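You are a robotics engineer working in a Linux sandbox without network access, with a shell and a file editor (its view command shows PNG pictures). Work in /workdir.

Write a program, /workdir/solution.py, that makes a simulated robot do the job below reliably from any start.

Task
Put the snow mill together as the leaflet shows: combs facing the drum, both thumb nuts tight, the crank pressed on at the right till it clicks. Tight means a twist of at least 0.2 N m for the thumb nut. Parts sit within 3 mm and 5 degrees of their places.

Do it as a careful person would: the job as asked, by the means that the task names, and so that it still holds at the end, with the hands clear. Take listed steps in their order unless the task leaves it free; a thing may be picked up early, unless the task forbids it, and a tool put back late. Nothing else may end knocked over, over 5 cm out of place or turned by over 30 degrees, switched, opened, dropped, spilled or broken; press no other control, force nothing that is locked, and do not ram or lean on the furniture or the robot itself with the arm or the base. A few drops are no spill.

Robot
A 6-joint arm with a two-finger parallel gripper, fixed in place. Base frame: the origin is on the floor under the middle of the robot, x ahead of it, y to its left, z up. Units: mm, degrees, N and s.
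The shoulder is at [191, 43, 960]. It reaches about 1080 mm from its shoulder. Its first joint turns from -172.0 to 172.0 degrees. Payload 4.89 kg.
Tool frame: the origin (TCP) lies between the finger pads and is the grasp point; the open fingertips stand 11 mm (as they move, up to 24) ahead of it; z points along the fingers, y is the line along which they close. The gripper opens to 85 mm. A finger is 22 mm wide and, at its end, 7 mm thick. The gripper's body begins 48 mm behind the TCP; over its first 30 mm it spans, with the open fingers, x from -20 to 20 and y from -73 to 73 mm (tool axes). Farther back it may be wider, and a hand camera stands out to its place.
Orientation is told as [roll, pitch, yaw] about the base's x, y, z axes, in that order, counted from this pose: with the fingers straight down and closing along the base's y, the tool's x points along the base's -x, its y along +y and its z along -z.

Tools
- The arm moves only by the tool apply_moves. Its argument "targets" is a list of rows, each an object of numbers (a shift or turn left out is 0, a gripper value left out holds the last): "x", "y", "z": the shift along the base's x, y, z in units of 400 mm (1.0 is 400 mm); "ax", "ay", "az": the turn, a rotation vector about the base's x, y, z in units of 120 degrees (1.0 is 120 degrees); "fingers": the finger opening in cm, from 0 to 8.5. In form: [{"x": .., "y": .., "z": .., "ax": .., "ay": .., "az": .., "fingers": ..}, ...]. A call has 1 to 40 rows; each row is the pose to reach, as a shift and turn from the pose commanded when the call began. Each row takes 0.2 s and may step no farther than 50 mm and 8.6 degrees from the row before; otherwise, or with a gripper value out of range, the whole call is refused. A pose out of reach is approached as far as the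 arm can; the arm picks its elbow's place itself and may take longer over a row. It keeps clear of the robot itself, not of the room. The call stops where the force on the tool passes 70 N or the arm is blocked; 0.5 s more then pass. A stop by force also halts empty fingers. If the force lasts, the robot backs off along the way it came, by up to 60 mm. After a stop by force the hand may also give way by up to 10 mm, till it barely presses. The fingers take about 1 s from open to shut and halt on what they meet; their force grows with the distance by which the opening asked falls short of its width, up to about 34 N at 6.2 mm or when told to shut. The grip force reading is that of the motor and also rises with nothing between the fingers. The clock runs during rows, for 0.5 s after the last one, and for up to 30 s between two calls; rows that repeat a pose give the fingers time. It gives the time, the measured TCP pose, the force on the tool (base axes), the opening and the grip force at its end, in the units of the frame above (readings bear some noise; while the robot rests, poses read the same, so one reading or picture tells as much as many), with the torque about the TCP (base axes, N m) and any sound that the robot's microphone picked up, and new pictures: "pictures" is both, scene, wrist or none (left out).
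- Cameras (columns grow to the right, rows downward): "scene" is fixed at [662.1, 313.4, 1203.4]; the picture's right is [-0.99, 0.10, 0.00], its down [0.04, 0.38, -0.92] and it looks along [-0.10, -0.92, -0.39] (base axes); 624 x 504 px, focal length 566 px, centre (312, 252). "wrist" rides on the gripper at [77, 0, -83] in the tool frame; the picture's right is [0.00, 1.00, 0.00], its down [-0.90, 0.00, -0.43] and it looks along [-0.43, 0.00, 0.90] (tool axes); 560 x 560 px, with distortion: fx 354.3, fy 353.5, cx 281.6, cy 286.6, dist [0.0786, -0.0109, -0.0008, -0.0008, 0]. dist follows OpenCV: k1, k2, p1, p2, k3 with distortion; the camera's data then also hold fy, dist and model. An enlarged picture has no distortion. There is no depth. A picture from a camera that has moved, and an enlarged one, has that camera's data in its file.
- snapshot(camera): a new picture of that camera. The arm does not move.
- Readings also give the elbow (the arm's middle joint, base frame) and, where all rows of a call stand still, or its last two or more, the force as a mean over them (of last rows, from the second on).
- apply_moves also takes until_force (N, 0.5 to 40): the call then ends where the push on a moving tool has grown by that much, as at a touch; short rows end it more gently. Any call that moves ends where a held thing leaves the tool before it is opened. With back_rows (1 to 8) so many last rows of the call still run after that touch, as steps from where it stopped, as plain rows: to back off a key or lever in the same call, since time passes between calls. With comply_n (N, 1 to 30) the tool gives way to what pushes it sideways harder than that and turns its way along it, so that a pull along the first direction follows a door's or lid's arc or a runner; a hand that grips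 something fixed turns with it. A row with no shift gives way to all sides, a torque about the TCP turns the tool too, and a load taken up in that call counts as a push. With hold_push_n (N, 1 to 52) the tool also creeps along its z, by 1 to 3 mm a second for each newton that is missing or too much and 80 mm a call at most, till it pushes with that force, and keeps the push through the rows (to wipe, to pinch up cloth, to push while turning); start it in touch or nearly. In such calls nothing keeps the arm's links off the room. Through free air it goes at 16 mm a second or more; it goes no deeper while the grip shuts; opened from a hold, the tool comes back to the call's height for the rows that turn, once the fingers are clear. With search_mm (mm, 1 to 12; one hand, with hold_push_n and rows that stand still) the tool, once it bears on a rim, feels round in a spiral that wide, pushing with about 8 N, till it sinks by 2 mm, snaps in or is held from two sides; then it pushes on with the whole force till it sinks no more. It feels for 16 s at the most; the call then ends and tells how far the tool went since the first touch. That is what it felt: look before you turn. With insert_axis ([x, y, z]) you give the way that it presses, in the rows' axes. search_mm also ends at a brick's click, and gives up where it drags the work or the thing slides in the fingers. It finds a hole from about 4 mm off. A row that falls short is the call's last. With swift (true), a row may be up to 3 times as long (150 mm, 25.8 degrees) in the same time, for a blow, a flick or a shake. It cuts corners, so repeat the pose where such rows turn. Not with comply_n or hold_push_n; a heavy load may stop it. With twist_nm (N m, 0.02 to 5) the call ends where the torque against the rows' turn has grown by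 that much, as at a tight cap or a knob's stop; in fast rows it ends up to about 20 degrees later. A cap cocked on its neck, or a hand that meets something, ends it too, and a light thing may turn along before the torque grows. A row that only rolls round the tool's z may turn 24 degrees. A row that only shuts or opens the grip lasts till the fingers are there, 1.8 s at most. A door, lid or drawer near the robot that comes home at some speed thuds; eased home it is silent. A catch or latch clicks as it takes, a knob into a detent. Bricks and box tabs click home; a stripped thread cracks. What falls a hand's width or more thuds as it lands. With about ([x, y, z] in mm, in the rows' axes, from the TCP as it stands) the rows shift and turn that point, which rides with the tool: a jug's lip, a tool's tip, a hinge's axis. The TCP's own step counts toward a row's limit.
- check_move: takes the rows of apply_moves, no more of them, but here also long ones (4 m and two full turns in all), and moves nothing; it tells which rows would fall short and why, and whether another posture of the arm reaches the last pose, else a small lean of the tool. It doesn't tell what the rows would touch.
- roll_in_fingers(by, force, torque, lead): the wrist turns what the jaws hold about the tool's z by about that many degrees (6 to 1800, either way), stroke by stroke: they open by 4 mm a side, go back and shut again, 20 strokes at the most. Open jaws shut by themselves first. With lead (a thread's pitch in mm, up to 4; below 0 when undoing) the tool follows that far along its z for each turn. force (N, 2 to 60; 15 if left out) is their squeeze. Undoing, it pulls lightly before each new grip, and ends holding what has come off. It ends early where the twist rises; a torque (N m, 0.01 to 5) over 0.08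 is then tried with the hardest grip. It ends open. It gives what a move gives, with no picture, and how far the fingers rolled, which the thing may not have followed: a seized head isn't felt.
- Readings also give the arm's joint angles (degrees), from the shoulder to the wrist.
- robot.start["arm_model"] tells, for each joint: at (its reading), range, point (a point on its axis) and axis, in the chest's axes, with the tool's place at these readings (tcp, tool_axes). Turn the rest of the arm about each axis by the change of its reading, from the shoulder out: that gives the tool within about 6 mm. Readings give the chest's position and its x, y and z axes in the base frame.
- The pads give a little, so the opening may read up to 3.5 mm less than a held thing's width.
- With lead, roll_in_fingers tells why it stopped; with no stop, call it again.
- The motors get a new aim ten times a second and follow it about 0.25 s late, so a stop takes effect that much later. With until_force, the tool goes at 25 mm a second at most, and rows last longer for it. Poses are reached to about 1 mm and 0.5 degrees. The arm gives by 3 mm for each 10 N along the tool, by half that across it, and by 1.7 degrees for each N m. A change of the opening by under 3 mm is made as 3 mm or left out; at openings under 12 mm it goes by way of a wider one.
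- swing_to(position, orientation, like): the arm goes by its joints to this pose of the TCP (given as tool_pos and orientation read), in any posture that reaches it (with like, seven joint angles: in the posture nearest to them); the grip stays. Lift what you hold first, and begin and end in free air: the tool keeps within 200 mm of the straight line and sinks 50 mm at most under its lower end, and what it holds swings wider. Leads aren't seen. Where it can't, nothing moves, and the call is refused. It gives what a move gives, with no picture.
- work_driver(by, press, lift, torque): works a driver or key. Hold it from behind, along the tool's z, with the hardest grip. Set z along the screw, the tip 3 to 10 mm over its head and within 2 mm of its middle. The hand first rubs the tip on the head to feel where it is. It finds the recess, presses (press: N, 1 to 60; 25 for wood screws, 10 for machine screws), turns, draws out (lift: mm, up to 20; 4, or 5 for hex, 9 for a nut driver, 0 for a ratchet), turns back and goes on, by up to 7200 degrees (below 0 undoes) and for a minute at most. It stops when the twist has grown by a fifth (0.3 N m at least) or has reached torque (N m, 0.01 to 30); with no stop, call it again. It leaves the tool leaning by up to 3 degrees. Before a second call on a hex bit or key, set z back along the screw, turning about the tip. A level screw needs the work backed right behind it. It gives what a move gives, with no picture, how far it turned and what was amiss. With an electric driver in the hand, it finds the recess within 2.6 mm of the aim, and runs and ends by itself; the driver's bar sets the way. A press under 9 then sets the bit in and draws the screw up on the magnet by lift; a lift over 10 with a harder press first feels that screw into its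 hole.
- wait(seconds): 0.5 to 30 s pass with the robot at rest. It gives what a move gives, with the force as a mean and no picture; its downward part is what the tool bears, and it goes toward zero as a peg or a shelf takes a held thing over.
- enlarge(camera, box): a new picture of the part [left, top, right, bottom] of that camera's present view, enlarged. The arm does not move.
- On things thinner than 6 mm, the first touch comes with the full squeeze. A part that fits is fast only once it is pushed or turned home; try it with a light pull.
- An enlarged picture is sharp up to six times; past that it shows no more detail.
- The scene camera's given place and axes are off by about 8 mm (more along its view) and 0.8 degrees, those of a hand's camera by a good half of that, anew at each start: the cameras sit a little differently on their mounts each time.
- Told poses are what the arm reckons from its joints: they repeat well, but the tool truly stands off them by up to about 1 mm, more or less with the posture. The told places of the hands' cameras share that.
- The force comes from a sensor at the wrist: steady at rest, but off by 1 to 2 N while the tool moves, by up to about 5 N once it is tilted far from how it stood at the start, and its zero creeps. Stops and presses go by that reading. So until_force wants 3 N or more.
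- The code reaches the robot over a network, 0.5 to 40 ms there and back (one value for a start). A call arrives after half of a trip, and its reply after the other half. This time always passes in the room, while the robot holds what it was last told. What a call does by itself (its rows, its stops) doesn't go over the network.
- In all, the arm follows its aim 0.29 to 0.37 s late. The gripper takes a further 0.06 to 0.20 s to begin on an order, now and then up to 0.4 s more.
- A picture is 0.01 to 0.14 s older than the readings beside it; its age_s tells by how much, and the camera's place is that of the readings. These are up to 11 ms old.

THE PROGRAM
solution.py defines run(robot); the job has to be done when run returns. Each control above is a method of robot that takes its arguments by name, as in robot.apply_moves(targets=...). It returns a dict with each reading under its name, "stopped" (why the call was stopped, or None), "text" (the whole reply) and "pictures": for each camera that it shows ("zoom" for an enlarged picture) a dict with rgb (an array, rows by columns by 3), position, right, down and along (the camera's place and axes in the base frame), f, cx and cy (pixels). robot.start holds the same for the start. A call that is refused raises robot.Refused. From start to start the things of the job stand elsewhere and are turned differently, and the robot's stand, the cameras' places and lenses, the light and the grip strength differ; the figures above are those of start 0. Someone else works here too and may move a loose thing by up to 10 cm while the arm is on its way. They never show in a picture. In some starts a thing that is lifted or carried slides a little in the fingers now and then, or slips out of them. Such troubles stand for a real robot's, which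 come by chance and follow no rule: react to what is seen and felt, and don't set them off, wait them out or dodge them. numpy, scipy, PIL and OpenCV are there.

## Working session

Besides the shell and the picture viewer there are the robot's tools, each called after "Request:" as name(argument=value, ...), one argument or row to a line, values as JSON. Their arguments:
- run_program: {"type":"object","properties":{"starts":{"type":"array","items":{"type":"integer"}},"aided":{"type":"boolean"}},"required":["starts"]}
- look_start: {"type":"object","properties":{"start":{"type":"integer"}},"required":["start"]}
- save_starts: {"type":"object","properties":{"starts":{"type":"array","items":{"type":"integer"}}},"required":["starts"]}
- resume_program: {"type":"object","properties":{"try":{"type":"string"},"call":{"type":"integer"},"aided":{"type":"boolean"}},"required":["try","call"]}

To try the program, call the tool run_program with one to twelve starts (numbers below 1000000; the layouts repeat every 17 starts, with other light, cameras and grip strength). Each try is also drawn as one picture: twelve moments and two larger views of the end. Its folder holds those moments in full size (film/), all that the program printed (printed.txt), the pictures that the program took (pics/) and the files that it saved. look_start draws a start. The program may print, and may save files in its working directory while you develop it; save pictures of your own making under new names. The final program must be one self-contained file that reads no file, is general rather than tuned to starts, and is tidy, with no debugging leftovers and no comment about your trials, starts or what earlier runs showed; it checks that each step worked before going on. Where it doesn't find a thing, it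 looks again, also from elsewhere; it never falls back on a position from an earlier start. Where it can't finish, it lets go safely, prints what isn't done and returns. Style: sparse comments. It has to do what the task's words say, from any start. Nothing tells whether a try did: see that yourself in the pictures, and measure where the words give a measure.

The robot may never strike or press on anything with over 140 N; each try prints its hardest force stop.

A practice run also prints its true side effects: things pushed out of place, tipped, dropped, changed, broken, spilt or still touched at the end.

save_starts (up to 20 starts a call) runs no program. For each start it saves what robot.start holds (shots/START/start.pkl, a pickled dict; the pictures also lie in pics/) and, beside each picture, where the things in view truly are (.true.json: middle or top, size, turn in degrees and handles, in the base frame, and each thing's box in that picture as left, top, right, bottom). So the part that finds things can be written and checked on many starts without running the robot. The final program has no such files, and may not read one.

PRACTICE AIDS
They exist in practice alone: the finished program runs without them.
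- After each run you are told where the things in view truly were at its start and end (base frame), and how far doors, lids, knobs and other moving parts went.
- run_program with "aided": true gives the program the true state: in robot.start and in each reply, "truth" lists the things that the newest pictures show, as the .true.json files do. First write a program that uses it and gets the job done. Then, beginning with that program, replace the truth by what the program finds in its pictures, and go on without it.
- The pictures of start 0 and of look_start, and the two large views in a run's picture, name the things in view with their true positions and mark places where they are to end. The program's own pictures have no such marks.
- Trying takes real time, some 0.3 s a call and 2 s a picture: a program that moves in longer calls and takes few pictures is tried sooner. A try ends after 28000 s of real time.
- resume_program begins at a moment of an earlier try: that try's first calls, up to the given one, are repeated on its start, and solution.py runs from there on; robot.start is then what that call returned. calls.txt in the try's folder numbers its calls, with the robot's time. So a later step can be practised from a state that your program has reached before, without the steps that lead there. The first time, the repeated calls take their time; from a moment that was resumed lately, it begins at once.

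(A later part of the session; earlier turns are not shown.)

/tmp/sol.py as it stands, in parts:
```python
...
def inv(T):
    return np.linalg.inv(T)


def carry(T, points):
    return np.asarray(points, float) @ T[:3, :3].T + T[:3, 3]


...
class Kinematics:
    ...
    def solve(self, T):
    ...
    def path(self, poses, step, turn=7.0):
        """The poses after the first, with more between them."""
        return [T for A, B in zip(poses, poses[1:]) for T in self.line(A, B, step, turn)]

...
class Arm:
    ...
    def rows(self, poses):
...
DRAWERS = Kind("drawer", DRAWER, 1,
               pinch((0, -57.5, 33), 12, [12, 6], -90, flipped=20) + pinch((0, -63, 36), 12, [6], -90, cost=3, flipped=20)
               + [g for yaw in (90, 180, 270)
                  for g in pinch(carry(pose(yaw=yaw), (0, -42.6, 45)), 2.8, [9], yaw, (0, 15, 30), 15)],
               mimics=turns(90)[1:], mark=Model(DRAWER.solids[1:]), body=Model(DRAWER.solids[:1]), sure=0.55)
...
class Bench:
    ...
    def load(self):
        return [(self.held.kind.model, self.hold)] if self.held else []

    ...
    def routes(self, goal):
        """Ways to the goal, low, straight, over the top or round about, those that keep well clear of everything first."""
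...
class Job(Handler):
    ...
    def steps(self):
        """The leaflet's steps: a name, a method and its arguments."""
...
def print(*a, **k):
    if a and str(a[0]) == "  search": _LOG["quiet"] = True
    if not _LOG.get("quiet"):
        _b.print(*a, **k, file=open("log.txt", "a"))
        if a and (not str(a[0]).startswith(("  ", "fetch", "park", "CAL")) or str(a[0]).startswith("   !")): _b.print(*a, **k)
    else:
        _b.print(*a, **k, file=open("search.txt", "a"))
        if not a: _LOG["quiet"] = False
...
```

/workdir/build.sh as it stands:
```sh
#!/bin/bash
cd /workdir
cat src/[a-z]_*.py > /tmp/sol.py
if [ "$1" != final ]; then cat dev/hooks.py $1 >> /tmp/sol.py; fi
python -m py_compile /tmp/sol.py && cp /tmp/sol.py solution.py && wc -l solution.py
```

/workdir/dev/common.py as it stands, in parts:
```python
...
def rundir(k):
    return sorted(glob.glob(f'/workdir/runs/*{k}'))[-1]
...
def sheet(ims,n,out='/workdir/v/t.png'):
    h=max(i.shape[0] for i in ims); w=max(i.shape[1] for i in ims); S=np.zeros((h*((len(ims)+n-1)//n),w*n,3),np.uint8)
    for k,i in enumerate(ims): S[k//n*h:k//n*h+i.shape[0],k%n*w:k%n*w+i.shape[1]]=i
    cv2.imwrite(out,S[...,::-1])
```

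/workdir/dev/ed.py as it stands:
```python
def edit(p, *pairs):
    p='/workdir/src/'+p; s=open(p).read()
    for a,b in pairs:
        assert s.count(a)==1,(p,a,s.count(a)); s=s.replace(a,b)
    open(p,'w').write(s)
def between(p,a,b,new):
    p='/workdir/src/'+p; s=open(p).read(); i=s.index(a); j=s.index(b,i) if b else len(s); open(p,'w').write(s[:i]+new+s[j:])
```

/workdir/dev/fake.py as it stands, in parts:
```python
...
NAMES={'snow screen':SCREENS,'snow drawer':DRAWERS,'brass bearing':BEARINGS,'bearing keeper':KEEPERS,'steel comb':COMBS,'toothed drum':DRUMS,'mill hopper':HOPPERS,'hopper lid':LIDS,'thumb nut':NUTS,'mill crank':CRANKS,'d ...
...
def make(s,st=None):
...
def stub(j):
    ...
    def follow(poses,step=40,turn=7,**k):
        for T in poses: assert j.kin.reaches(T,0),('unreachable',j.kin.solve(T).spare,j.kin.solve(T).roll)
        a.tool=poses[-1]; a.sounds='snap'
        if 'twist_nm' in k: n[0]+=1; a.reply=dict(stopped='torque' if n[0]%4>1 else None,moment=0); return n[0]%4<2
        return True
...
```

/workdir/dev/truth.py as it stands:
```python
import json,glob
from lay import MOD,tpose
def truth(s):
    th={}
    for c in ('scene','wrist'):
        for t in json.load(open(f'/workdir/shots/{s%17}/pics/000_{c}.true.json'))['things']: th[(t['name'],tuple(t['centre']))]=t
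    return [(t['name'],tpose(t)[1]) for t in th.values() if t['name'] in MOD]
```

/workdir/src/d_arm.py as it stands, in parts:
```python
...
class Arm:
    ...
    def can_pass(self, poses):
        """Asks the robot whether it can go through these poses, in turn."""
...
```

Request:
run_program(
  starts=[29,32,34,37,39,41,42,44,45],
)

```text
start 29: the program ran to its end; ended at 433 s after 375 calls; force stops 0; side effects: none; picture: runs/027_start29/film.png
truly, at the start (base frame, mm): snow screen middle [809.0, -345.0, 751.0], turned 44.0 degrees; snow drawer middle [913.0, -446.0, 766.0], turned -134.0 degrees; brass bearing middle [861.0, -298.0, 748.0], turned 44.0 degrees; bearing keeper middle [821.0, -541.0, 750.0], turned 11.0 degrees; steel comb middle [562.0, -377.0, 770.0], turned 12.0 degrees; brass bearing middle [777.0, -435.0, 748.0], turned 37.0 degrees; bearing keeper middle [735.0, -476.0, 750.0], turned -128.0 degrees; steel comb middle [505.0, -499.0, 770.0], turned 125.0 degrees; toothed drum middle [350.0, -562.0, 773.0], turned 137.0 degrees; mill hopper middle [576.0, -745.0, 765.0], turned 33.0 degrees; hopper lid middle [362.0, -692.0, 756.0], turned -123.0 degrees; thumb nut middle [641.0, -424.0, 749.0], turned -85.0 degrees; thumb nut middle [580.0, -461.0, 749.0], turned -129.0 degrees; mill crank middle [465.0, -586.0, 751.0], turned -128.0 degrees; drum rest middle [355.0, -554.0, 757.0], turned -133.0 degrees
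truly, at the end (base frame, mm): snow screen middle [809.0, -345.0, 751.0], turned 44.0 degrees; snow drawer middle [915.0, -447.0, 766.0], turned -135.0 degrees; brass bearing middle [861.0, -298.0, 748.0], turned 44.0 degrees; bearing keeper middle [821.0, -541.0, 750.0], turned 11.0 degrees; steel comb middle [562.0, -377.0, 770.0], turned 12.0 degrees; brass bearing middle [777.0, -435.0, 748.0], turned 37.0 degrees; bearing keeper middle [735.0, -476.0, 750.0], turned -128.0 degrees; steel comb middle [464.0, -690.0, 770.0], turned 75.0 degrees; toothed drum middle [350.0, -562.0, 773.0], turned 137.0 degrees; mill hopper middle [576.0, -745.0, 765.0], turned 33.0 degrees; hopper lid middle [362.0, -692.0, 756.0], turned -123.0 degrees; thumb nut middle [641.0, -424.0, 749.0], turned -85.0 degrees; thumb nut middle [661.0, -350.0, 749.0], turned -112.0 degrees; mill crank middle [465.0, -586.0, 751.0], turned -128.0 degrees; turntable platter middle [962.0, -226.0, 756.0], turned 45.0 degrees; leaflet middle [856.0, -794.0, 873.0], turned -136.0 degrees
   ! no clear way for the hand (call 148, view 22)
   ! no clear way for the hand (call 155, view 22)
   ! no clear way for the hand (call 189, view 24)
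   ! no clear way for the hand (call 196, view 24)
   ! no clear way for the hand (call 231, view 26)
   ! no clear way for the hand (call 238, view 26)
   ! no clear way for the hand (call 273, view 28)
   ! no clear way for the hand (call 280, view 28)
   ! no clear way for the hand (call 315, view 30)
   ! no clear way for the hand (call 322, view 30)
   ! no clear way for the hand (call 357, view 32)
   ! no clear way for the hand (call 364, view 32)
Stopped, because no clear way for the hand. Not fitted: drawer, screen, right bearing, left bearing, back comb, front comb, drum, right keeper, left keeper, hopper, back thumb nut, front thumb nut, crank, lid
cpu 70

start 32: the program ran to its end; ended at 1470 s after 860 calls; force stops 0; side effects: none; picture: runs/027_start32/film.png
truly, at the start (base frame, mm): snow screen middle [626.0, -652.0, 751.0], turned -75.0 degrees; snow drawer middle [492.0, -841.0, 766.0], turned -122.0 degrees; brass bearing middle [483.0, -709.0, 748.0], turned -115.0 degrees; bearing keeper middle [543.0, -571.0, 750.0], turned 125.0 degrees; steel comb middle [521.0, -456.0, 770.0], turned -42.0 degrees; brass bearing middle [533.0, -736.0, 748.0], turned -136.0 degrees; bearing keeper middle [235.0, -636.0, 750.0], turned -145.0 degrees; steel comb middle [445.0, -397.0, 770.0], turned -91.0 degrees; toothed drum middle [345.0, -284.0, 773.0], turned 46.0 degrees; mill hopper middle [179.0, -482.0, 765.0], turned 51.0 degrees; hopper lid middle [212.0, -327.0, 756.0], turned 151.0 degrees; thumb nut middle [490.0, -517.0, 749.0], turned -164.0 degrees; thumb nut middle [426.0, -489.0, 749.0], turned 55.0 degrees; mill crank middle [300.0, -414.0, 751.0], turned 140.0 degrees; drum rest middle [353.0, -289.0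, 757.0], turned 136.0 degrees
truly, at the end (base frame, mm): snow screen middle [352.0, -582.0, 817.0], turned 135.0 degrees; snow drawer middle [350.0, -584.0, 772.0], turned 135.0 degrees; brass bearing middle [310.0, -558.0, 832.0], turned 135.0 degrees; bearing keeper middle [310.0, -558.0, 850.0], turned 135.0 degrees; toothed drum middle [337.0, -585.0, 840.0], turned 45.0 degrees; mill hopper middle [343.0, -590.0, 885.0], turned -45.0 degrees; hopper lid middle [343.0, -590.0, 918.0], turned 135.0 degrees; thumb nut middle [425.0, -562.0, 873.0], turned -163.0 degrees; thumb nut middle [261.0, -619.0, 873.0], turned 23.0 degrees; mill crank middle [279.0, -526.0, 808.0], turned -131.0 degrees; leaflet middle [115.0, -728.0, 873.0], turned 139.0 degrees
cpu 61

start 34: the program ran to its end; ended at 1697 s after 1033 calls; force stops 0; side effects: none; picture: runs/027_start34/film.png
truly, at the start (base frame, mm): snow screen middle [646.0, -268.0, 751.0], turned -97.0 degrees; snow drawer middle [756.0, -569.0, 766.0], turned -155.0 degrees; brass bearing middle [670.0, -425.0, 748.0], turned -57.0 degrees; bearing keeper middle [739.0, -392.0, 750.0], turned 155.0 degrees; steel comb middle [457.0, -439.0, 770.0], turned 162.0 degrees; brass bearing middle [676.0, -683.0, 748.0], turned 47.0 degrees; bearing keeper middle [836.0, -455.0, 750.0], turned 129.0 degrees; steel comb middle [359.0, -514.0, 770.0], turned 154.0 degrees; toothed drum middle [254.0, -593.0, 773.0], turned 123.0 degrees; mill hopper middle [501.0, -763.0, 765.0], turned -126.0 degrees; hopper lid middle [327.0, -705.0, 756.0], turned -121.0 degrees; thumb nut middle [569.0, -450.0, 749.0], turned -160.0 degrees; thumb nut middle [445.0, -519.0, 749.0], turned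 1.0 degrees; mill crank middle [422.0, -620.0, 751.0], turned -125.0 degrees
truly, at the end (base frame, mm): snow screen middle [582.0, -567.0, 817.0], turned -135.0 degrees; snow drawer middle [583.0, -570.0, 772.0], turned -135.0 degrees; brass bearing middle [558.0, -609.0, 832.0], turned -135.0 degrees; bearing keeper middle [558.0, -609.0, 850.0], turned -135.0 degrees; toothed drum middle [584.0, -582.0, 840.0], turned 135.0 degrees; mill hopper middle [591.0, -576.0, 885.0], turned -135.0 degrees; hopper lid middle [590.0, -576.0, 918.0], turned -135.0 degrees; thumb nut middle [562.0, -494.0, 873.0], turned 41.0 degrees; thumb nut middle [619.0, -658.0, 873.0], turned -18.0 degrees; mill crank middle [526.0, -642.0, 808.0], turned -44.0 degrees; leaflet middle [804.0, -782.0, 873.0], turned -136.0 degrees
   ! the crank is no longer there (call 927, view 78)
cpu 83

start 37: the program ran to its end; ended at 1353 s after 779 calls; force stops 0; side effects: none; picture: runs/027_start37/film.png
truly, at the start (base frame, mm): snow screen middle [586.0, -295.0, 751.0], turned -153.0 degrees; snow drawer middle [655.0, -488.0, 766.0], turned -76.0 degrees; brass bearing middle [779.0, -539.0, 748.0], turned -148.0 degrees; bearing keeper middle [515.0, -365.0, 750.0], turned 54.0 degrees; steel comb middle [380.0, -428.0, 770.0], turned -122.0 degrees; brass bearing middle [466.0, -307.0, 748.0], turned -112.0 degrees; bearing keeper middle [644.0, -646.0, 750.0], turned -159.0 degrees; steel comb middle [302.0, -491.0, 770.0], turned -179.0 degrees; toothed drum middle [200.0, -570.0, 773.0], turned 133.0 degrees; mill hopper middle [419.0, -773.0, 765.0], turned 118.0 degrees; hopper lid middle [239.0, -699.0, 756.0], turned -130.0 degrees; thumb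 nut middle [526.0, -434.0, 749.0], turned 69.0 degrees; thumb nut middle [464.0, -398.0, 749.0], turned 175.0 degrees; mill crank middle [350.0, -624.0, 751.0], turned -131.0 degrees
truly, at the end (base frame, mm): snow screen middle [511.0, -567.0, 817.0], turned -135.0 degrees; snow drawer middle [513.0, -569.0, 772.0], turned -135.0 degrees; brass bearing middle [553.0, -543.0, 832.0], turned -135.0 degrees; bearing keeper middle [553.0, -543.0, 850.0], turned -135.0 degrees; toothed drum middle [514.0, -581.0, 840.0], turned 135.0 degrees; mill hopper middle [519.0, -576.0, 885.0], turned -135.0 degrees; hopper lid middle [519.0, -576.0, 918.0], turned -135.0 degrees; thumb nut middle [548.0, -658.0, 873.0], turned 69.0 degrees; thumb nut middle [491.0, -494.0, 873.0], turned 158.0 degrees; mill crank middle [457.0, -641.0, 808.0], turned -44.0 degrees; leaflet middle [767.0, -743.0, 873.0], turned -136.0 degrees
cpu 57

start 39: the program ran to its end; ended at 1798 s after 1036 calls; force stops 0; side effects: none; picture: runs/027_start39/film.png
truly, at the start (base frame, mm): snow screen middle [611.0, -330.0, 751.0], turned 64.0 degrees; snow drawer middle [622.0, -530.0, 766.0], turned 140.0 degrees; brass bearing middle [501.0, -428.0, 748.0], turned 59.0 degrees; bearing keeper middle [469.0, -372.0, 750.0], turned -132.0 degrees; steel comb middle [345.0, -408.0, 770.0], turned -135.0 degrees; brass bearing middle [397.0, -434.0, 748.0], turned -107.0 degrees; bearing keeper middle [423.0, -270.0, 750.0], turned -89.0 degrees; steel comb middle [268.0, -476.0, 770.0], turned -30.0 degrees; toothed drum middle [157.0, -539.0, 773.0], turned 134.0 degrees; mill hopper middle [353.0, -775.0, 765.0], turned 18.0 degrees; hopper lid middle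 [152.0, -728.0, 756.0], turned 131.0 degrees; thumb nut middle [363.0, -500.0, 749.0], turned 67.0 degrees; mill crank middle [251.0, -618.0, 751.0], turned -130.0 degrees; speed knob middle [742.0, 0.0, 750.0], turned 45.0 degrees; turntable platter middle [749.0, -226.0, 756.0], turned 45.0 degrees
truly, at the end (base frame, mm): snow screen middle [441.0, -567.0, 817.0], turned -135.0 degrees; snow drawer middle [442.0, -569.0, 772.0], turned -135.0 degrees; bearing keeper middle [417.0, -609.0, 850.0], turned -135.0 degrees; toothed drum middle [444.0, -582.0, 840.0], turned 135.0 degrees; mill hopper middle [449.0, -576.0, 885.0], turned 45.0 degrees; hopper lid middle [448.0, -577.0, 918.0], turned 135.0 degrees; thumb nut middle [477.0, -658.0, 873.0], turned -12.0 degrees; thumb nut middle [421.0, -494.0, 873.0], turned -92.0 degrees; mill crank middle [385.0, -641.0, 808.0], turned -44.0 degrees; leaflet middle [670.0, -790.0, 873.0], turned -134.0 degrees; drum rest middle [163.0, -532.0, 757.0], turned -136.0 degrees
truly, parts that move: light switch rocker turns from -7 (shut) to 7 (open) degrees: 7 at the start, 7 to 7 on the way, 7 at the end
   ! the arm stopped short: stopped in row 7: the held thing left the tool; the commanded pose is now the measured one (call 588, view 70)
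   ! the thumb nut slipped out of the fingers (call 588, view 70)
cpu 126

start 41: the program ran to its end; ended at 1592 s after 956 calls; force stops 0; side effects: none; picture: runs/027_start41/film.png
truly, at the start (base frame, mm): snow screen middle [587.0, -331.0, 751.0], turned -30.0 degrees; snow drawer middle [656.0, -587.0, 766.0], turned -57.0 degrees; brass bearing middle [272.0, -580.0, 748.0], turned 6.0 degrees; bearing keeper middle [335.0, -512.0, 750.0], turned 90.0 degrees; steel comb middle [517.0, -466.0, 770.0], turned 150.0 degrees; brass bearing middle [602.0, -488.0, 748.0], turned 129.0 degrees; bearing keeper middle [702.0, -440.0, 750.0], turned 101.0 degrees; steel comb middle [367.0, -559.0, 770.0], turned -132.0 degrees; toothed drum middle [212.0, -676.0, 773.0], turned 143.0 degrees; mill hopper middle [494.0, -832.0, 765.0], turned 149.0 degrees; hopper lid middle [292.0, -807.0, 756.0], turned -118.0 degrees; thumb nut middle [446.0, -498.0, 749.0], turned -117.0 degrees; thumb nut middle [394.0, -609.0, 749.0], turned 23.0 degrees; mill crank middle [345.0, -699.0, 751.0], turned -139.0 degrees; turntable platter middle [820.0, -297.0, 756.0], turned 45.0 degrees
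truly, at the end (base frame, mm): snow screen middle [511.0, -638.0, 817.0], turned -135.0 degrees; snow drawer middle [512.0, -640.0, 772.0], turned -135.0 degrees; brass bearing middle [488.0, -679.0, 832.0], turned 45.0 degrees; bearing keeper middle [487.0, -680.0, 850.0], turned 45.0 degrees; toothed drum middle [514.0, -652.0, 840.0], turned 135.0 degrees; mill hopper middle [520.0, -647.0, 885.0], turned 45.0 degrees; hopper lid middle [520.0, -647.0, 918.0], turned -135.0 degrees; thumb nut middle [548.0, -729.0, 873.0], turned -152.0 degrees; thumb nut middle [491.0, -565.0, 873.0], turned 5.0 degrees; mill crank middle [456.0, -712.0, 808.0], turned -44.0 degrees; leaflet middle [782.0, -813.0, 873.0], turned -135.0 degrees
   ! the arm stopped short: stopped in row 2: the held thing left the tool; the commanded pose is now the measured one (call 436, view 52)
   ! the keeper slipped out of the fingers (call 436, view 52)
cpu 69

start 42: the program ran to its end; ended at 1319 s after 792 calls; force stops 0; side effects: none; picture: runs/027_start42/film.png
truly, at the start (base frame, mm): snow screen middle [599.0, -395.0, 751.0], turned 44.0 degrees; snow drawer middle [670.0, -524.0, 766.0], turned -72.0 degrees; brass bearing middle [405.0, -567.0, 748.0], turned -60.0 degrees; bearing keeper middle [477.0, -371.0, 750.0], turned -31.0 degrees; steel comb middle [498.0, -455.0, 770.0], turned 55.0 degrees; brass bearing middle [502.0, -315.0, 748.0], turned -17.0 degrees; bearing keeper middle [707.0, -658.0, 750.0], turned 21.0 degrees; steel comb middle [324.0, -513.0, 770.0], turned -140.0 degrees; toothed drum middle [210.0, -664.0, 773.0], turned 128.0 degrees; mill hopper middle [418.0, -836.0, 765.0], turned 179.0 degrees; hopper lid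 middle [240.0, -781.0, 756.0], turned -135.0 degrees; thumb nut middle [522.0, -501.0, 749.0], turned 69.0 degrees; thumb nut middle [366.0, -597.0, 749.0], turned -133.0 degrees; mill crank middle [333.0, -680.0, 751.0], turned -131.0 degrees
truly, at the end (base frame, mm): snow screen middle [511.0, -638.0, 817.0], turned -135.0 degrees; snow drawer middle [513.0, -640.0, 772.0], turned -135.0 degrees; brass bearing middle [552.0, -614.0, 832.0], turned 45.0 degrees; bearing keeper middle [552.0, -614.0, 850.0], turned 45.0 degrees; toothed drum middle [513.0, -653.0, 840.0], turned 135.0 degrees; mill hopper middle [519.0, -647.0, 885.0], turned -135.0 degrees; hopper lid middle [519.0, -647.0, 918.0], turned -135.0 degrees; thumb nut middle [491.0, -565.0, 873.0], turned 46.0 degrees; thumb nut middle [548.0, -729.0, 873.0], turned -150.0 degrees; mill crank middle [455.0, -712.0, 808.0], turned -44.0 degrees; leaflet middle [694.0, -900.0, 873.0], turned -136.0 degrees
cpu 47

start 44: the program ran to its end; ended at 1483 s after 878 calls; force stops 0; side effects: none; picture: runs/027_start44/film.png
truly, at the start (base frame, mm): snow screen middle [646.0, -436.0, 751.0], turned 121.0 degrees; snow drawer middle [820.0, -492.0, 766.0], turned 30.0 degrees; brass bearing middle [385.0, -456.0, 748.0], turned 38.0 degrees; bearing keeper middle [719.0, -519.0, 750.0], turned -89.0 degrees; steel comb middle [498.0, -460.0, 770.0], turned -144.0 degrees; brass bearing middle [545.0, -383.0, 748.0], turned -27.0 degrees; bearing keeper middle [703.0, -237.0, 750.0], turned 91.0 degrees; steel comb middle [360.0, -505.0, 770.0], turned -23.0 degrees; toothed drum middle [226.0, -618.0, 773.0], turned 135.0 degrees; mill hopper middle [398.0, -784.0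, 765.0], turned -40.0 degrees; hopper lid middle [280.0, -716.0, 756.0], turned -136.0 degrees; thumb nut middle [577.0, -508.0, 749.0], turned -60.0 degrees; thumb nut middle [423.0, -556.0, 749.0], turned 63.0 degrees; mill crank middle [375.0, -638.0, 751.0], turned -145.0 degrees; drum rest middle [232.0, -611.0, 757.0], turned -135.0 degrees
truly, at the end (base frame, mm): snow screen middle [547.0, -602.0, 817.0], turned -135.0 degrees; snow drawer middle [547.0, -605.0, 772.0], turned -135.0 degrees; bearing keeper middle [587.0, -579.0, 850.0], turned -135.0 degrees; brass bearing middle [588.0, -579.0, 832.0], turned 45.0 degrees; toothed drum middle [549.0, -617.0, 840.0], turned 135.0 degrees; mill hopper middle [555.0, -611.0, 885.0], turned 45.0 degrees; hopper lid middle [555.0, -611.0, 918.0], turned -135.0 degrees; thumb nut middle [527.0, -530.0, 873.0], turned -21.0 degrees; thumb nut middle [583.0, -694.0, 873.0], turned 40.0 degrees; mill crank middle [492.0, -678.0, 808.0], turned -44.0 degrees; leaflet middle [695.0, -891.0, 873.0], turned -137.0 degrees
cpu 66

start 45: the program ran to its end; ended at 1398 s after 831 calls; force stops 0; side effects: none; picture: runs/027_start45/film.png
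truly, at the start (base frame, mm): snow screen middle [582.0, -213.0, 751.0], turned 151.0 degrees; snow drawer middle [677.0, -494.0, 766.0], turned -33.0 degrees; brass bearing middle [308.0, -385.0, 748.0], turned -30.0 degrees; bearing keeper middle [391.0, -556.0, 750.0], turned 58.0 degrees; steel comb middle [462.0, -325.0, 770.0], turned -110.0 degrees; brass bearing middle [394.0, -312.0, 748.0], turned 145.0 degrees; bearing keeper middle [622.0, -419.0, 750.0], turned 64.0 degrees; steel comb middle [329.0, -420.0, 770.0], turned -135.0 degrees; toothed drum middle [214.0, -506.0, 773.0], turned 142.0 degrees; mill hopper middle [467.0, -678.0, 765.0], turned -120.0 degrees; hopper lid middle [248.0, -620.0, 756.0], turned -144.0 degrees; thumb nut middle [539.0, -330.0, 749.0], turned -36.0 degrees; thumb nut middle [392.0, -431.0, 749.0], turned -117.0 degrees; mill crank middle [332.0, -517.0, 751.0], turned -132.0 degrees; drum rest middle [219.0, -498.0, 757.0], turned -128.0 degrees
truly, at the end (base frame, mm): snow screen middle [512.0, -496.0, 817.0], turned -135.0 degrees; snow drawer middle [513.0, -499.0, 772.0], turned -135.0 degrees; brass bearing middle [553.0, -473.0, 832.0], turned 45.0 degrees; bearing keeper middle [553.0, -473.0, 850.0], turned 45.0 degrees; toothed drum middle [514.0, -511.0, 840.0], turned 135.0 degrees; mill hopper middle [519.0, -505.0, 885.0], turned -135.0 degrees; hopper lid middle [520.0, -505.0, 918.0], turned -135.0 degrees; thumb nut middle [491.0, -424.0, 873.0], turned -84.0 degrees; thumb nut middle [548.0, -588.0, 873.0], turned -150.0 degrees; mill crank middle [456.0, -570.0, 808.0], turned -44.0 degrees; leaflet middle [734.0, -719.0, 873.0], turned -134.0 degrees
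cpu 51
```

```bash
cd /workdir; grep -h "cannot pass" runs/027_start29/log.txt | head -8 | cut -c1-520; grep -c "cannot pass" runs/027_*/log.txt; ls runs/027_start39/film
```

```text
   cannot pass 142 would fall short: row 23, 24, 25 (row 23: joint 6 at its end (1 is at the shoulder); short by 3.0 mm and 14.0 degrees; another posture of the arm reaches the last pose)
   cannot pass 143 would fall short: row 22, 23, 24 (row 22: joint 6 at its end (1 is at the shoulder); short by 2.0 mm and 16.0 degrees; another posture of the arm reaches the last pose)
   cannot pass 144 would fall short: row 23, 24, 25, 26, 27 (row 23: joint 6 at its end (1 is at the shoulder); short by 2.0 mm and 16.0 degrees; another posture of the arm reaches the last pose)
   cannot pass 145 would fall short: row 24, 25, 26, 27, 28, 29 (row 24: joint 6 at its end (1 is at the shoulder); short by 2.0 mm and 16.0 degrees; another posture of the arm reaches the last pose)
   cannot pass 146 would fall short: row 22, 23, 24, 25, 26 (row 22: joint 6 at its end (1 is at the shoulder); short by 2.0 mm and 24.0 degrees; another posture of the arm reaches the last pose)
   cannot pass 147 would fall short: row 22, 23, 24 (row 22: joint 6 at its end (1 is at the shoulder); short by 2.0 mm and 16.0 degrees; another posture of the arm reaches the last pose)
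   cannot pass 148 would fall short: row 22, 23, 24, 25 (row 22: joint 6 at its end (1 is at the shoulder); short by 2.0 mm and 16.0 degrees; another posture of the arm reaches the last pose)
   cannot pass 149 would fall short: row 23, 24, 25 (row 23: joint 6 at its end (1 is at the shoulder); short by 3.0 mm and 14.0 degrees; another posture of the arm reaches the last pose)
runs/027_start29/log.txt:84
runs/027_start32/log.txt:0
runs/027_start34/log.txt:0
runs/027_start37/log.txt:0
runs/027_start39/log.txt:0
runs/027_start41/log.txt:0
runs/027_start42/log.txt:0
runs/027_start44/log.txt:0
runs/027_start45/log.txt:0
00_0s.png
01_47s.png
02_118s.png
03_164s.png
04_266s.png
05_410s.png
06_629s.png
07_817s.png
08_1032s.png
09_1211s.png
10_1491s.png
11_1798s.png
```

View /workdir/runs/027_start39/film.png

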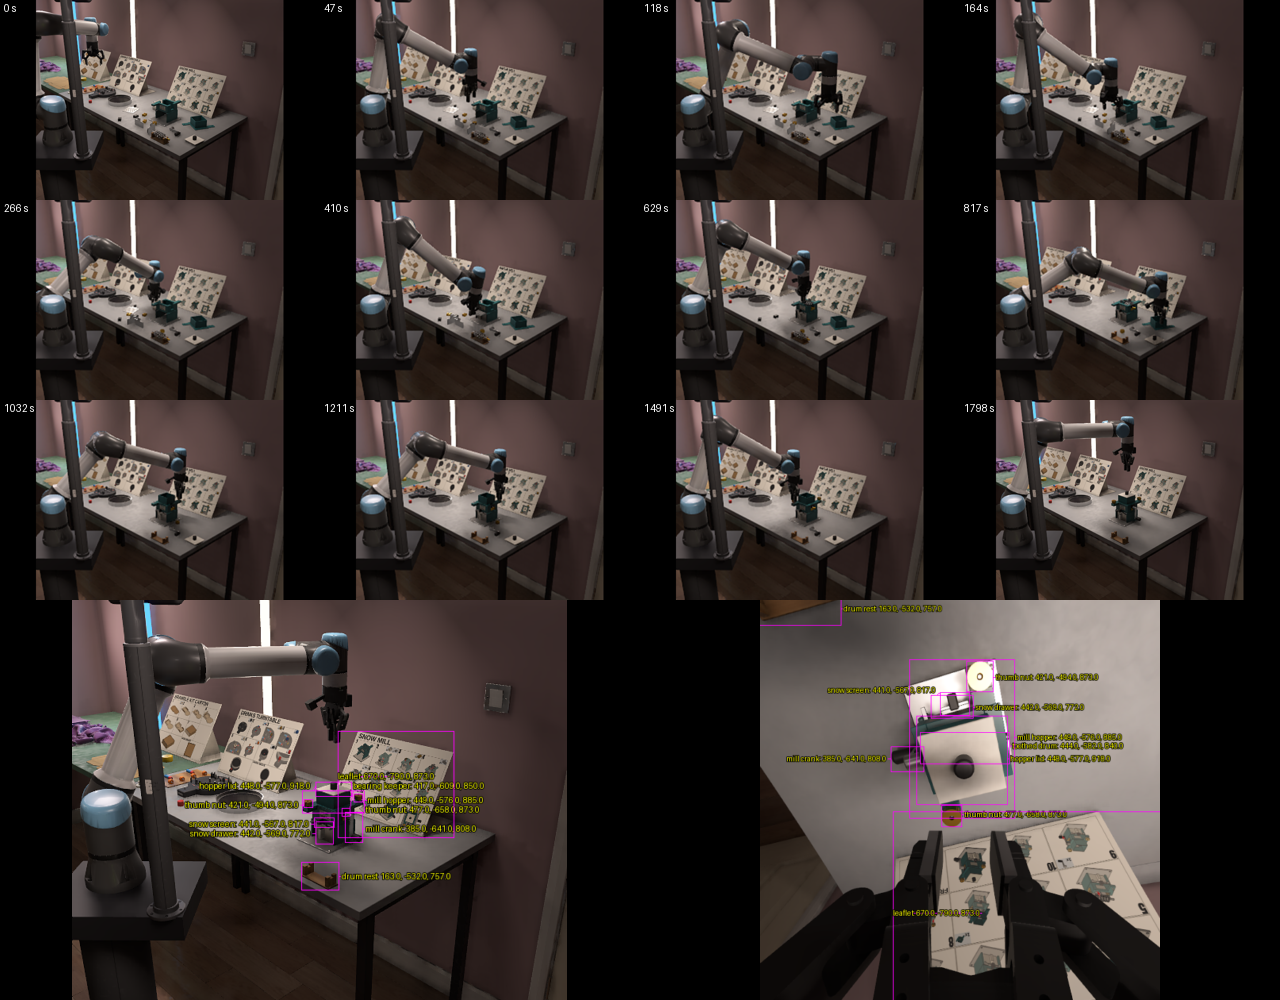

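```bash
cd /workdir/dev && cat > t17.py <<'E'
from fake import *
for s in (0,12,15):
    st=pickle.load(open(f'/workdir/shots/{s}/start.pkl','rb')); j=make(s)
    print(s,st['arm_model']['range'],st['joint angles'],round(j.kin.solve(j.arm.tool).roll,1),round(j.kin.solve(j.arm.tool).swing,1), st.get("joints allow a turn about the tool's z of"))
L=pickle.load(open(rundir('027_start29')+'/log.pkl','rb')); j=stub(make(12,L['states'][0])); tr=j.travel
def travel(goal):
    if j.held and j.held.kind is DRAWERS:
        p=next(j.routes(goal)); print([round(j.kin.solve(T).roll) for T in [j.arm.tool,*p]]); print([round(j.kin.solve(T).swing) for T in [j.arm.tool,*p]])
        R=j.arm.rows(j.kin.path([j.arm.tool,*p],400,80)); print([round(r['az']*120) for r in R])
    tr(goal)
j.travel=travel; name,step,*a=next(j.steps()); step(*a)
E
./py t17.py
```

```text
0 [[-170.0, 170.0], [-95.0, 112.0], [0.0, 0.0], [2.0, 164.0], [-66.0, 273.0], [-170.0, 170.0], [-175.0, 175.0]] [-71.9, -2.4, 0.0, 106.1, 103.6, 90.0, -71.8] -71.8 -71.9 None
12 [[-170.0, 170.0], [-95.0, 112.0], [0.0, 0.0], [2.0, 164.0], [-66.0, 273.0], [-170.0, 170.0], [-175.0, 175.0]] [-15.9, 6.4, 0.0, 96.7, 103.1, 90.0, -15.9] -15.9 -15.9 None
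15 [[-170.0, 170.0], [-95.0, 112.0], [0.0, 0.0], [2.0, 164.0], [-66.0, 273.0], [-170.0, 170.0], [-175.0, 175.0]] [-40.9, -6.1, 0.0, 111.2, 105.1, 90.0, -40.9] -40.9 -40.9 None
park thumb nut [-160. -160.    0.    0.    0.    0.] 0.0
  grip thumb nut 27.2 27.2 [0. 0. 0.]
park comb [ 216.  -54.    0.   -0.   -0. -150.] 0.1
  grip comb 4 4 [0. 0. 0.]
fetch drawer 3.4 0 28
  grip drawer 12 12 [0. 0. 0.]
[-171, -162, -154, -145, -137, -132, -124, -115, -106, -97, -92, -84, -75, -67, -59, -54, -45, -37, -28, -19, -14, -5, 3, 12, 21, 26, 34, 42, 51, 59, 63, 71, 80, 88, 96, 100, 108, 115, 123, 131, 135, 142, 150, 158, 165, 169, 169, 169, 168, 168]
[-35, -36, -36, -36, -37, -37, -37, -37, -37, -37, -37, -37, -38, -38, -39, -39, -39, -39, -39, -39, -39, -39, -39, -39, -39, -39, -40, -40, -41, -41, -42, -42, -43, -44, -44, -45, -46, -47, -48, -50, -50, -51, -53, -54, -55, -56, -56, -56, -56, -57]
[-9, -18, -27, -36, -40, -49, -58, -67, -76, -80, -89, -98, -107, -116, -120, -129, -138, -147, -156, -160, -169, -178, -187, -196, -200, -209, -218, -227, -236, -240, -249, -258, -267, -276, -280, -289, -298, -307, -316, -320, -329, -338, -347, -356, 0, 0, 0, 0, 0]
  slid 0 0 0.0
  push 35 -4.000000000000042 [0. 0. 0.]
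```

```bash
cd /workdir/dev && cat > e9.py <<'E'
from ed import *
between('d_arm.py',"    def can_pass(","    def follow(",'''    def can_pass(self, poses):
        """Asks the robot whether it can go through these poses, as far as rows can tell the turn."""
        poses = poses[::-1 - len(poses) // 32][::-1]
        rows = self.rows(self.kin.path([self.tool, *poses], 400, 50))
        rows = list(itertools.takewhile(lambda row: abs(row["az"]) * 120 < 290, rows))
        try:
            return not self.robot.check_move(targets=rows[:40]).get("would fall short")
        except self.robot.Refused:
            return False

''')
E
./py e9.py; cat > t18.py <<'E'
from fake import *
ims=[]
for s in (5,12,10,6):
    st=pickle.load(open(f'/workdir/shots/{s}/start.pkl','rb')); ims.append(st['pictures']['scene']['rgb'])
    for f in glob.glob(f'/workdir/shots/{s}/pics/*.true.json'):
        j=make(s); d=json.load(open(f)); d=d if isinstance(d,list) else d.get('things',d)
        for t in d:
            if not any(t['name'].endswith(n) for n in NAMES): print(s,t['name'],carry(inv(j.mill),t.get('centre',t.get('top',[0,0,0]))).round(),t.get('size'))
sheet(ims,2)
E
./py t18.py; cd ..; ./build.sh
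```

```text
2043 solution.py
```

View /workdir/v/t.png

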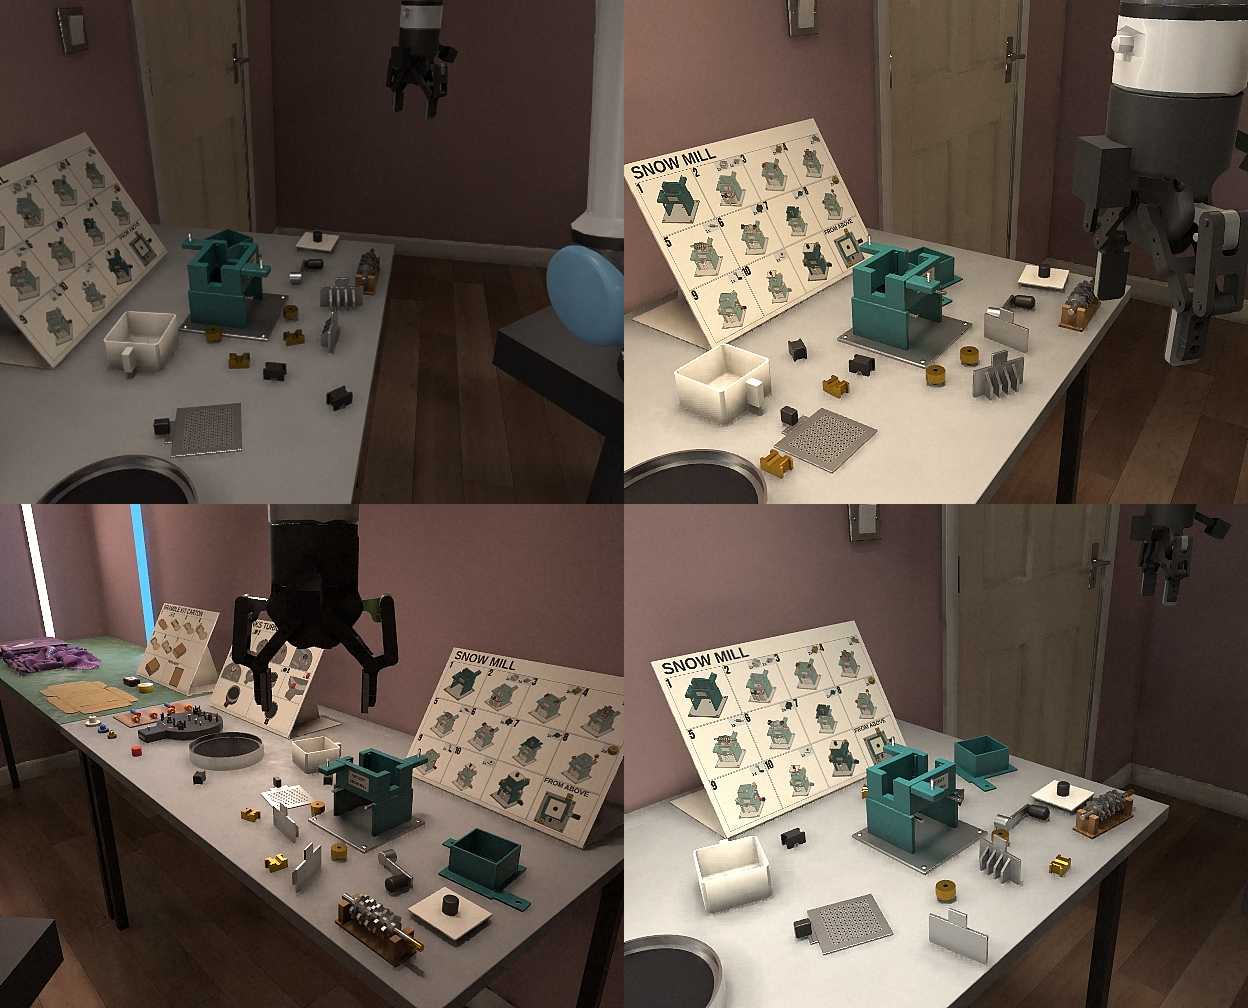

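```bash
cd /workdir && ./build.sh dev/drop.py
```

```text
2099 solution.py
```

Request:
run_program(
  starts=[12,1,4,9,13],
  aided=true,
)

```text
start 12: the program ran to its end; ended at 3002 s after 1881 calls; force stops 0; side effects: none; picture: runs/028_start12/film.png
truly, at the start (base frame, mm): snow screen middle [809.0, -345.0, 751.0], turned 44.0 degrees; snow drawer middle [913.0, -446.0, 766.0], turned -134.0 degrees; brass bearing middle [861.0, -297.0, 748.0], turned 44.0 degrees; bearing keeper middle [821.0, -541.0, 750.0], turned 11.0 degrees; steel comb middle [562.0, -376.0, 770.0], turned 12.0 degrees; brass bearing middle [777.0, -434.0, 748.0], turned 37.0 degrees; bearing keeper middle [735.0, -476.0, 750.0], turned -128.0 degrees; steel comb middle [505.0, -499.0, 770.0], turned 125.0 degrees; toothed drum middle [350.0, -562.0, 773.0], turned 137.0 degrees; mill hopper middle [576.0, -744.0, 765.0], turned 33.0 degrees; hopper lid middle [362.0, -692.0, 756.0], turned -123.0 degrees; thumb nut middle [641.0, -424.0, 749.0], turned -85.0 degrees; thumb nut middle [580.0, -461.0, 749.0], turned -129.0 degrees; mill crank middle [465.0, -586.0, 751.0], turned -128.0 degrees
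truly, at the end (base frame, mm): snow screen middle [653.0, -567.0, 817.0], turned -135.0 degrees; snow drawer middle [654.0, -569.0, 772.0], turned -135.0 degrees; brass bearing middle [694.0, -544.0, 832.0], turned 45.0 degrees; bearing keeper middle [694.0, -544.0, 850.0], turned 45.0 degrees; toothed drum middle [417.0, -503.0, 769.0], turned -174.0 degrees; mill hopper middle [661.0, -576.0, 885.0], turned 45.0 degrees; hopper lid middle [661.0, -576.0, 918.0], turned -135.0 degrees; thumb nut middle [633.0, -494.0, 873.0], turned 44.0 degrees; thumb nut middle [689.0, -658.0, 873.0], turned -137.0 degrees; mill crank middle [774.0, -464.0, 751.0], turned -44.0 degrees; leaflet middle [856.0, -793.0, 873.0], turned -136.0 degrees
SKIPPED step 6 the drum is not found
SKIPPED step 12 the crank does not click
cpu 251

start 1: the program ran to its end; ended at 3177 s after 2038 calls; force stops 0; side effects: sm rest on the floor; sm drum on the floor; picture: runs/028_start1/film.png
truly, at the start (base frame, mm): snow screen middle [353.0, -430.0, 751.0], turned 109.0 degrees; snow drawer middle [492.0, -709.0, 766.0], turned 38.0 degrees; brass bearing middle [490.0, -468.0, 748.0], turned 45.0 degrees; bearing keeper middle [564.0, -632.0, 750.0], turned -43.0 degrees; steel comb middle [239.0, -531.0, 770.0], turned -124.0 degrees; brass bearing middle [256.0, -703.0, 748.0], turned -77.0 degrees; bearing keeper middle [588.0, -495.0, 750.0], turned 91.0 degrees; steel comb middle [154.0, -601.0, 770.0], turned -131.0 degrees; toothed drum middle [27.0, -672.0, 773.0], turned 128.0 degrees; mill hopper middle [269.0, -848.0, 765.0], turned -50.0 degrees; hopper lid middle [84.0, -767.0, 756.0], turned 151.0 degrees; thumb nut middle [453.0, -577.0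, 749.0], turned -179.0 degrees; thumb nut middle [419.0, -517.0, 749.0], turned 113.0 degrees; mill crank middle [165.0, -684.0, 751.0], turned -137.0 degrees; drum rest middle [33.0, -666.0, 757.0], turned -142.0 degrees
truly, at the end (base frame, mm): snow screen middle [369.0, -638.0, 817.0], turned -135.0 degrees; snow drawer middle [371.0, -640.0, 772.0], turned -135.0 degrees; bearing keeper middle [576.0, -591.0, 750.0], turned 34.0 degrees; brass bearing middle [411.0, -614.0, 832.0], turned -135.0 degrees; steel comb middle [395.0, -663.0, 848.0], turned 45.0 degrees; mill hopper middle [378.0, -647.0, 885.0], turned 45.0 degrees; hopper lid middle [378.0, -648.0, 918.0], turned 135.0 degrees; thumb nut middle [350.0, -565.0, 873.0], turned -166.0 degrees; thumb nut middle [406.0, -729.0, 873.0], turned 103.0 degrees; mill crank middle [137.0, -635.0, 751.0], turned -45.0 degrees; leaflet middle [593.0, -862.0, 873.0], turned -135.0 degrees
truly, parts that move: light switch rocker turns from -7 (shut) to 7 (open) degrees: 7 at the start, 7 to 7 on the way, 7 at the end
SKIPPED step 6 the drum is not found
SKIPPED step 8 the keeper is no longer there
SKIPPED step 12 the crank does not click
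cpu 390

start 4: the program ran to its end; ended at 2768 s after 1742 calls; force stops 0; side effects: none; picture: runs/028_start4/film.png
truly, at the start (base frame, mm): snow screen middle [620.0, -494.0, 751.0], turned -127.0 degrees; snow drawer middle [736.0, -612.0, 766.0], turned -147.0 degrees; brass bearing middle [590.0, -335.0, 748.0], turned -126.0 degrees; bearing keeper middle [573.0, -569.0, 750.0], turned 144.0 degrees; steel comb middle [424.0, -531.0, 770.0], turned -132.0 degrees; brass bearing middle [666.0, -354.0, 748.0], turned -98.0 degrees; bearing keeper middle [842.0, -485.0, 750.0], turned 52.0 degrees; steel comb middle [346.0, -612.0, 770.0], turned -135.0 degrees; toothed drum middle [218.0, -720.0, 773.0], turned 129.0 degrees; mill hopper middle [435.0, -913.0, 765.0], turned -50.0 degrees; hopper lid middle [289.0, -837.0, 756.0], turned 44.0 degrees; thumb nut middle [512.0, -513.0, 749.0], turned -29.0 degrees; thumb nut middle [426.0, -590.0, 749.0], turned 43.0 degrees; mill crank middle [375.0, -756.0, 751.0], turned -130.0 degrees
truly, at the end (base frame, mm): snow screen middle [546.0, -674.0, 817.0], turned -135.0 degrees; snow drawer middle [548.0, -675.0, 772.0], turned -135.0 degrees; brass bearing middle [588.0, -650.0, 832.0], turned -135.0 degrees; bearing keeper middle [588.0, -650.0, 850.0], turned -135.0 degrees; steel comb middle [410.0, -726.0, 749.0], turned 14.0 degrees; toothed drum middle [550.0, -688.0, 840.0], turned -45.0 degrees; mill hopper middle [555.0, -682.0, 885.0], turned -135.0 degrees; hopper lid middle [555.0, -682.0, 918.0], turned 45.0 degrees; thumb nut middle [583.0, -764.0, 873.0], turned -61.0 degrees; thumb nut middle [527.0, -600.0, 873.0], turned 31.0 degrees; mill crank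 middle [492.0, -747.0, 808.0], turned -44.0 degrees; leaflet middle [774.0, -835.0, 873.0], turned -132.0 degrees
SKIPPED step 5 no way to bring the comb to the mill
cpu 304

start 9: the program ran to its end; ended at 5143 s after 2943 calls; force stops 0; side effects: none; picture: runs/028_start9/film.png
truly, at the start (base frame, mm): snow screen middle [346.0, -304.0, 751.0], turned 2.0 degrees; snow drawer middle [439.0, -409.0, 766.0], turned -36.0 degrees; brass bearing middle [308.0, -426.0, 748.0], turned 70.0 degrees; bearing keeper middle [449.0, -592.0, 750.0], turned 42.0 degrees; steel comb middle [213.0, -377.0, 770.0], turned -161.0 degrees; brass bearing middle [360.0, -462.0, 748.0], turned 6.0 degrees; bearing keeper middle [378.0, -647.0, 750.0], turned 124.0 degrees; steel comb middle [115.0, -471.0, 770.0], turned 118.0 degrees; toothed drum middle [38.0, -555.0, 773.0], turned 134.0 degrees; mill hopper middle [226.0, -788.0, 765.0], turned -131.0 degrees; hopper lid middle [48.0, -713.0, 756.0], turned -117.0 degrees; thumb nut middle [200.0, -503.0, 749.0], turned 50.0 degrees; thumb nut middle [164.0, -648.0, 749.0], turned -126.0 degrees; mill crank middle [114.0, -585.0, 751.0], turned -133.0 degrees
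truly, at the end (base frame, mm): snow screen middle [298.0, -568.0, 817.0], turned -135.0 degrees; snow drawer middle [301.0, -569.0, 772.0], turned -135.0 degrees; brass bearing middle [340.0, -544.0, 832.0], turned 45.0 degrees; bearing keeper middle [449.0, -464.0, 750.0], turned 104.0 degrees; toothed drum middle [73.0, -521.0, 766.0], turned -88.0 degrees; mill hopper middle [307.0, -576.0, 885.0], turned -135.0 degrees; hopper lid middle [307.0, -576.0, 918.0], turned -45.0 degrees; thumb nut middle [279.0, -494.0, 873.0], turned 79.0 degrees; thumb nut middle [336.0, -658.0, 873.0], turned -121.0 degrees; mill crank middle [308.0, -380.0, 751.0], turned -15.0 degrees; leaflet middle [559.0, -700.0, 873.0], turned -139.0 degrees
truly, parts that move: light switch rocker turns from -7 (shut) to 7 (open) degrees: 7 at the start, 7 to 7 on the way, 7 at the end
drag bearing [-110.63  -97.15   15.98] [-28.28  28.28   0.  ] 15
SKIPPED step 6 the drum is not found
SKIPPED step 8 the keeper is no longer there
drag thumb nut [-128.86  -87.01   18.88] [40.  0.  0.] 0
drag thumb nut [-129.02  -87.07   18.85] [40.  0.  0.] 0
drag thumb nut [-129.07  -86.68   19.1 ] [40.  0.  0.] 0
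drag thumb nut [-129.23  -86.46   19.07] [40.  0.  0.] 0
drag thumb nut [-129.21  -86.28   18.9 ] [40.  0.  0.] 0
drag thumb nut [-129.38  -86.22   18.95] [40.  0.  0.] 0
drag thumb nut [-129.56  -86.3    19.08] [40.  0.  0.] 0
drag thumb nut [-121.79  -75.03   19.1 ] [40.  0.  0.] 0
drag thumb nut [-121.7   -74.67   18.96] [40.  0.  0.] 0
drag thumb nut [-121.76  -74.49   19.06] [40.  0.  0.] 0
drag thumb nut [-122.26  -73.96   19.1 ] [40.  0.  0.] 0
drag thumb nut [-122.38  -73.6    18.83] [40.  0.  0.] 0
drag thumb nut [-122.81  -73.16   18.91] [40.  0.  0.] 0
drag thumb nut [-122.94  -72.97   19.02] [40.  0.  0.] 0
drag thumb nut [-123.09  -72.8    19.01] [40.  0.  0.] 0
drag thumb nut [-123.21  -72.53   18.93] [40.  0.  0.] 0
drag thumb nut [-123.44  -72.23   18.89] [40.  0.  0.] 0
drag thumb nut [-123.33  -72.24   19.09] [40.  0.  0.] 0
drag thumb nut [-123.49  -72.29   19.01] [40.  0.  0.] 0
drag thumb nut [-123.29  -72.24   18.96] [40.  0.  0.] 0
drag thumb nut [-123.11  -71.93   18.95] [40.  0.  0.] 0
drag thumb nut [-123.13  -71.82   19.09] [40.  0.  0.] 0
drag thumb nut [-123.33  -71.85   18.91] [40.  0.  0.] 0
drag thumb nut [-137.19 -184.5    19.11] [40.  0.  0.] 0
drag thumb nut [-137.13 -184.35   19.15] [40.  0.  0.] 0
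SKIPPED step 12 the crank does not click
cpu 1071

start 13: the program ran to its end; ended at 2052 s after 1224 calls; force stops 0; side effects: none; picture: runs/028_start13/film.png
truly, at the start (base frame, mm): snow screen middle [575.0, -222.0, 751.0], turned -51.0 degrees; snow drawer middle [777.0, -376.0, 766.0], turned -50.0 degrees; brass bearing middle [643.0, -383.0, 748.0], turned 139.0 degrees; bearing keeper middle [543.0, -316.0, 750.0], turned -144.0 degrees; steel comb middle [514.0, -355.0, 770.0], turned 132.0 degrees; brass bearing middle [591.0, -360.0, 748.0], turned -31.0 degrees; bearing keeper middle [385.0, -428.0, 750.0], turned -158.0 degrees; steel comb middle [441.0, -368.0, 770.0], turned 133.0 degrees; toothed drum middle [219.0, -577.0, 773.0], turned 127.0 degrees; mill hopper middle [443.0, -713.0, 765.0], turned 140.0 degrees; hopper lid middle [269.0, -657.0, 756.0], turned -130.0 degrees; thumb nut middle [649.0, -443.0, 749.0], turned -130.0 degrees; thumb nut middle [438.0, -451.0, 749.0], turned -46.0 degrees; mill crank middle [382.0, -579.0, 751.0], turned -117.0 degrees
truly, at the end (base frame, mm): snow screen middle [547.0, -532.0, 817.0], turned -135.0 degrees; snow drawer middle [548.0, -534.0, 772.0], turned -135.0 degrees; brass bearing middle [523.0, -574.0, 832.0], turned -135.0 degrees; bearing keeper middle [523.0, -574.0, 850.0], turned -135.0 degrees; toothed drum middle [549.0, -547.0, 840.0], turned 135.0 degrees; mill hopper middle [555.0, -541.0, 885.0], turned -135.0 degrees; hopper lid middle [555.0, -541.0, 918.0], turned -135.0 degrees; thumb nut middle [583.0, -623.0, 873.0], turned -150.0 degrees; thumb nut middle [527.0, -459.0, 873.0], turned 121.0 degrees; mill crank middle [491.0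, -606.0, 808.0], turned -43.0 degrees; leaflet middle [799.0, -639.0, 873.0], turned -132.0 degrees
cpu 190
```

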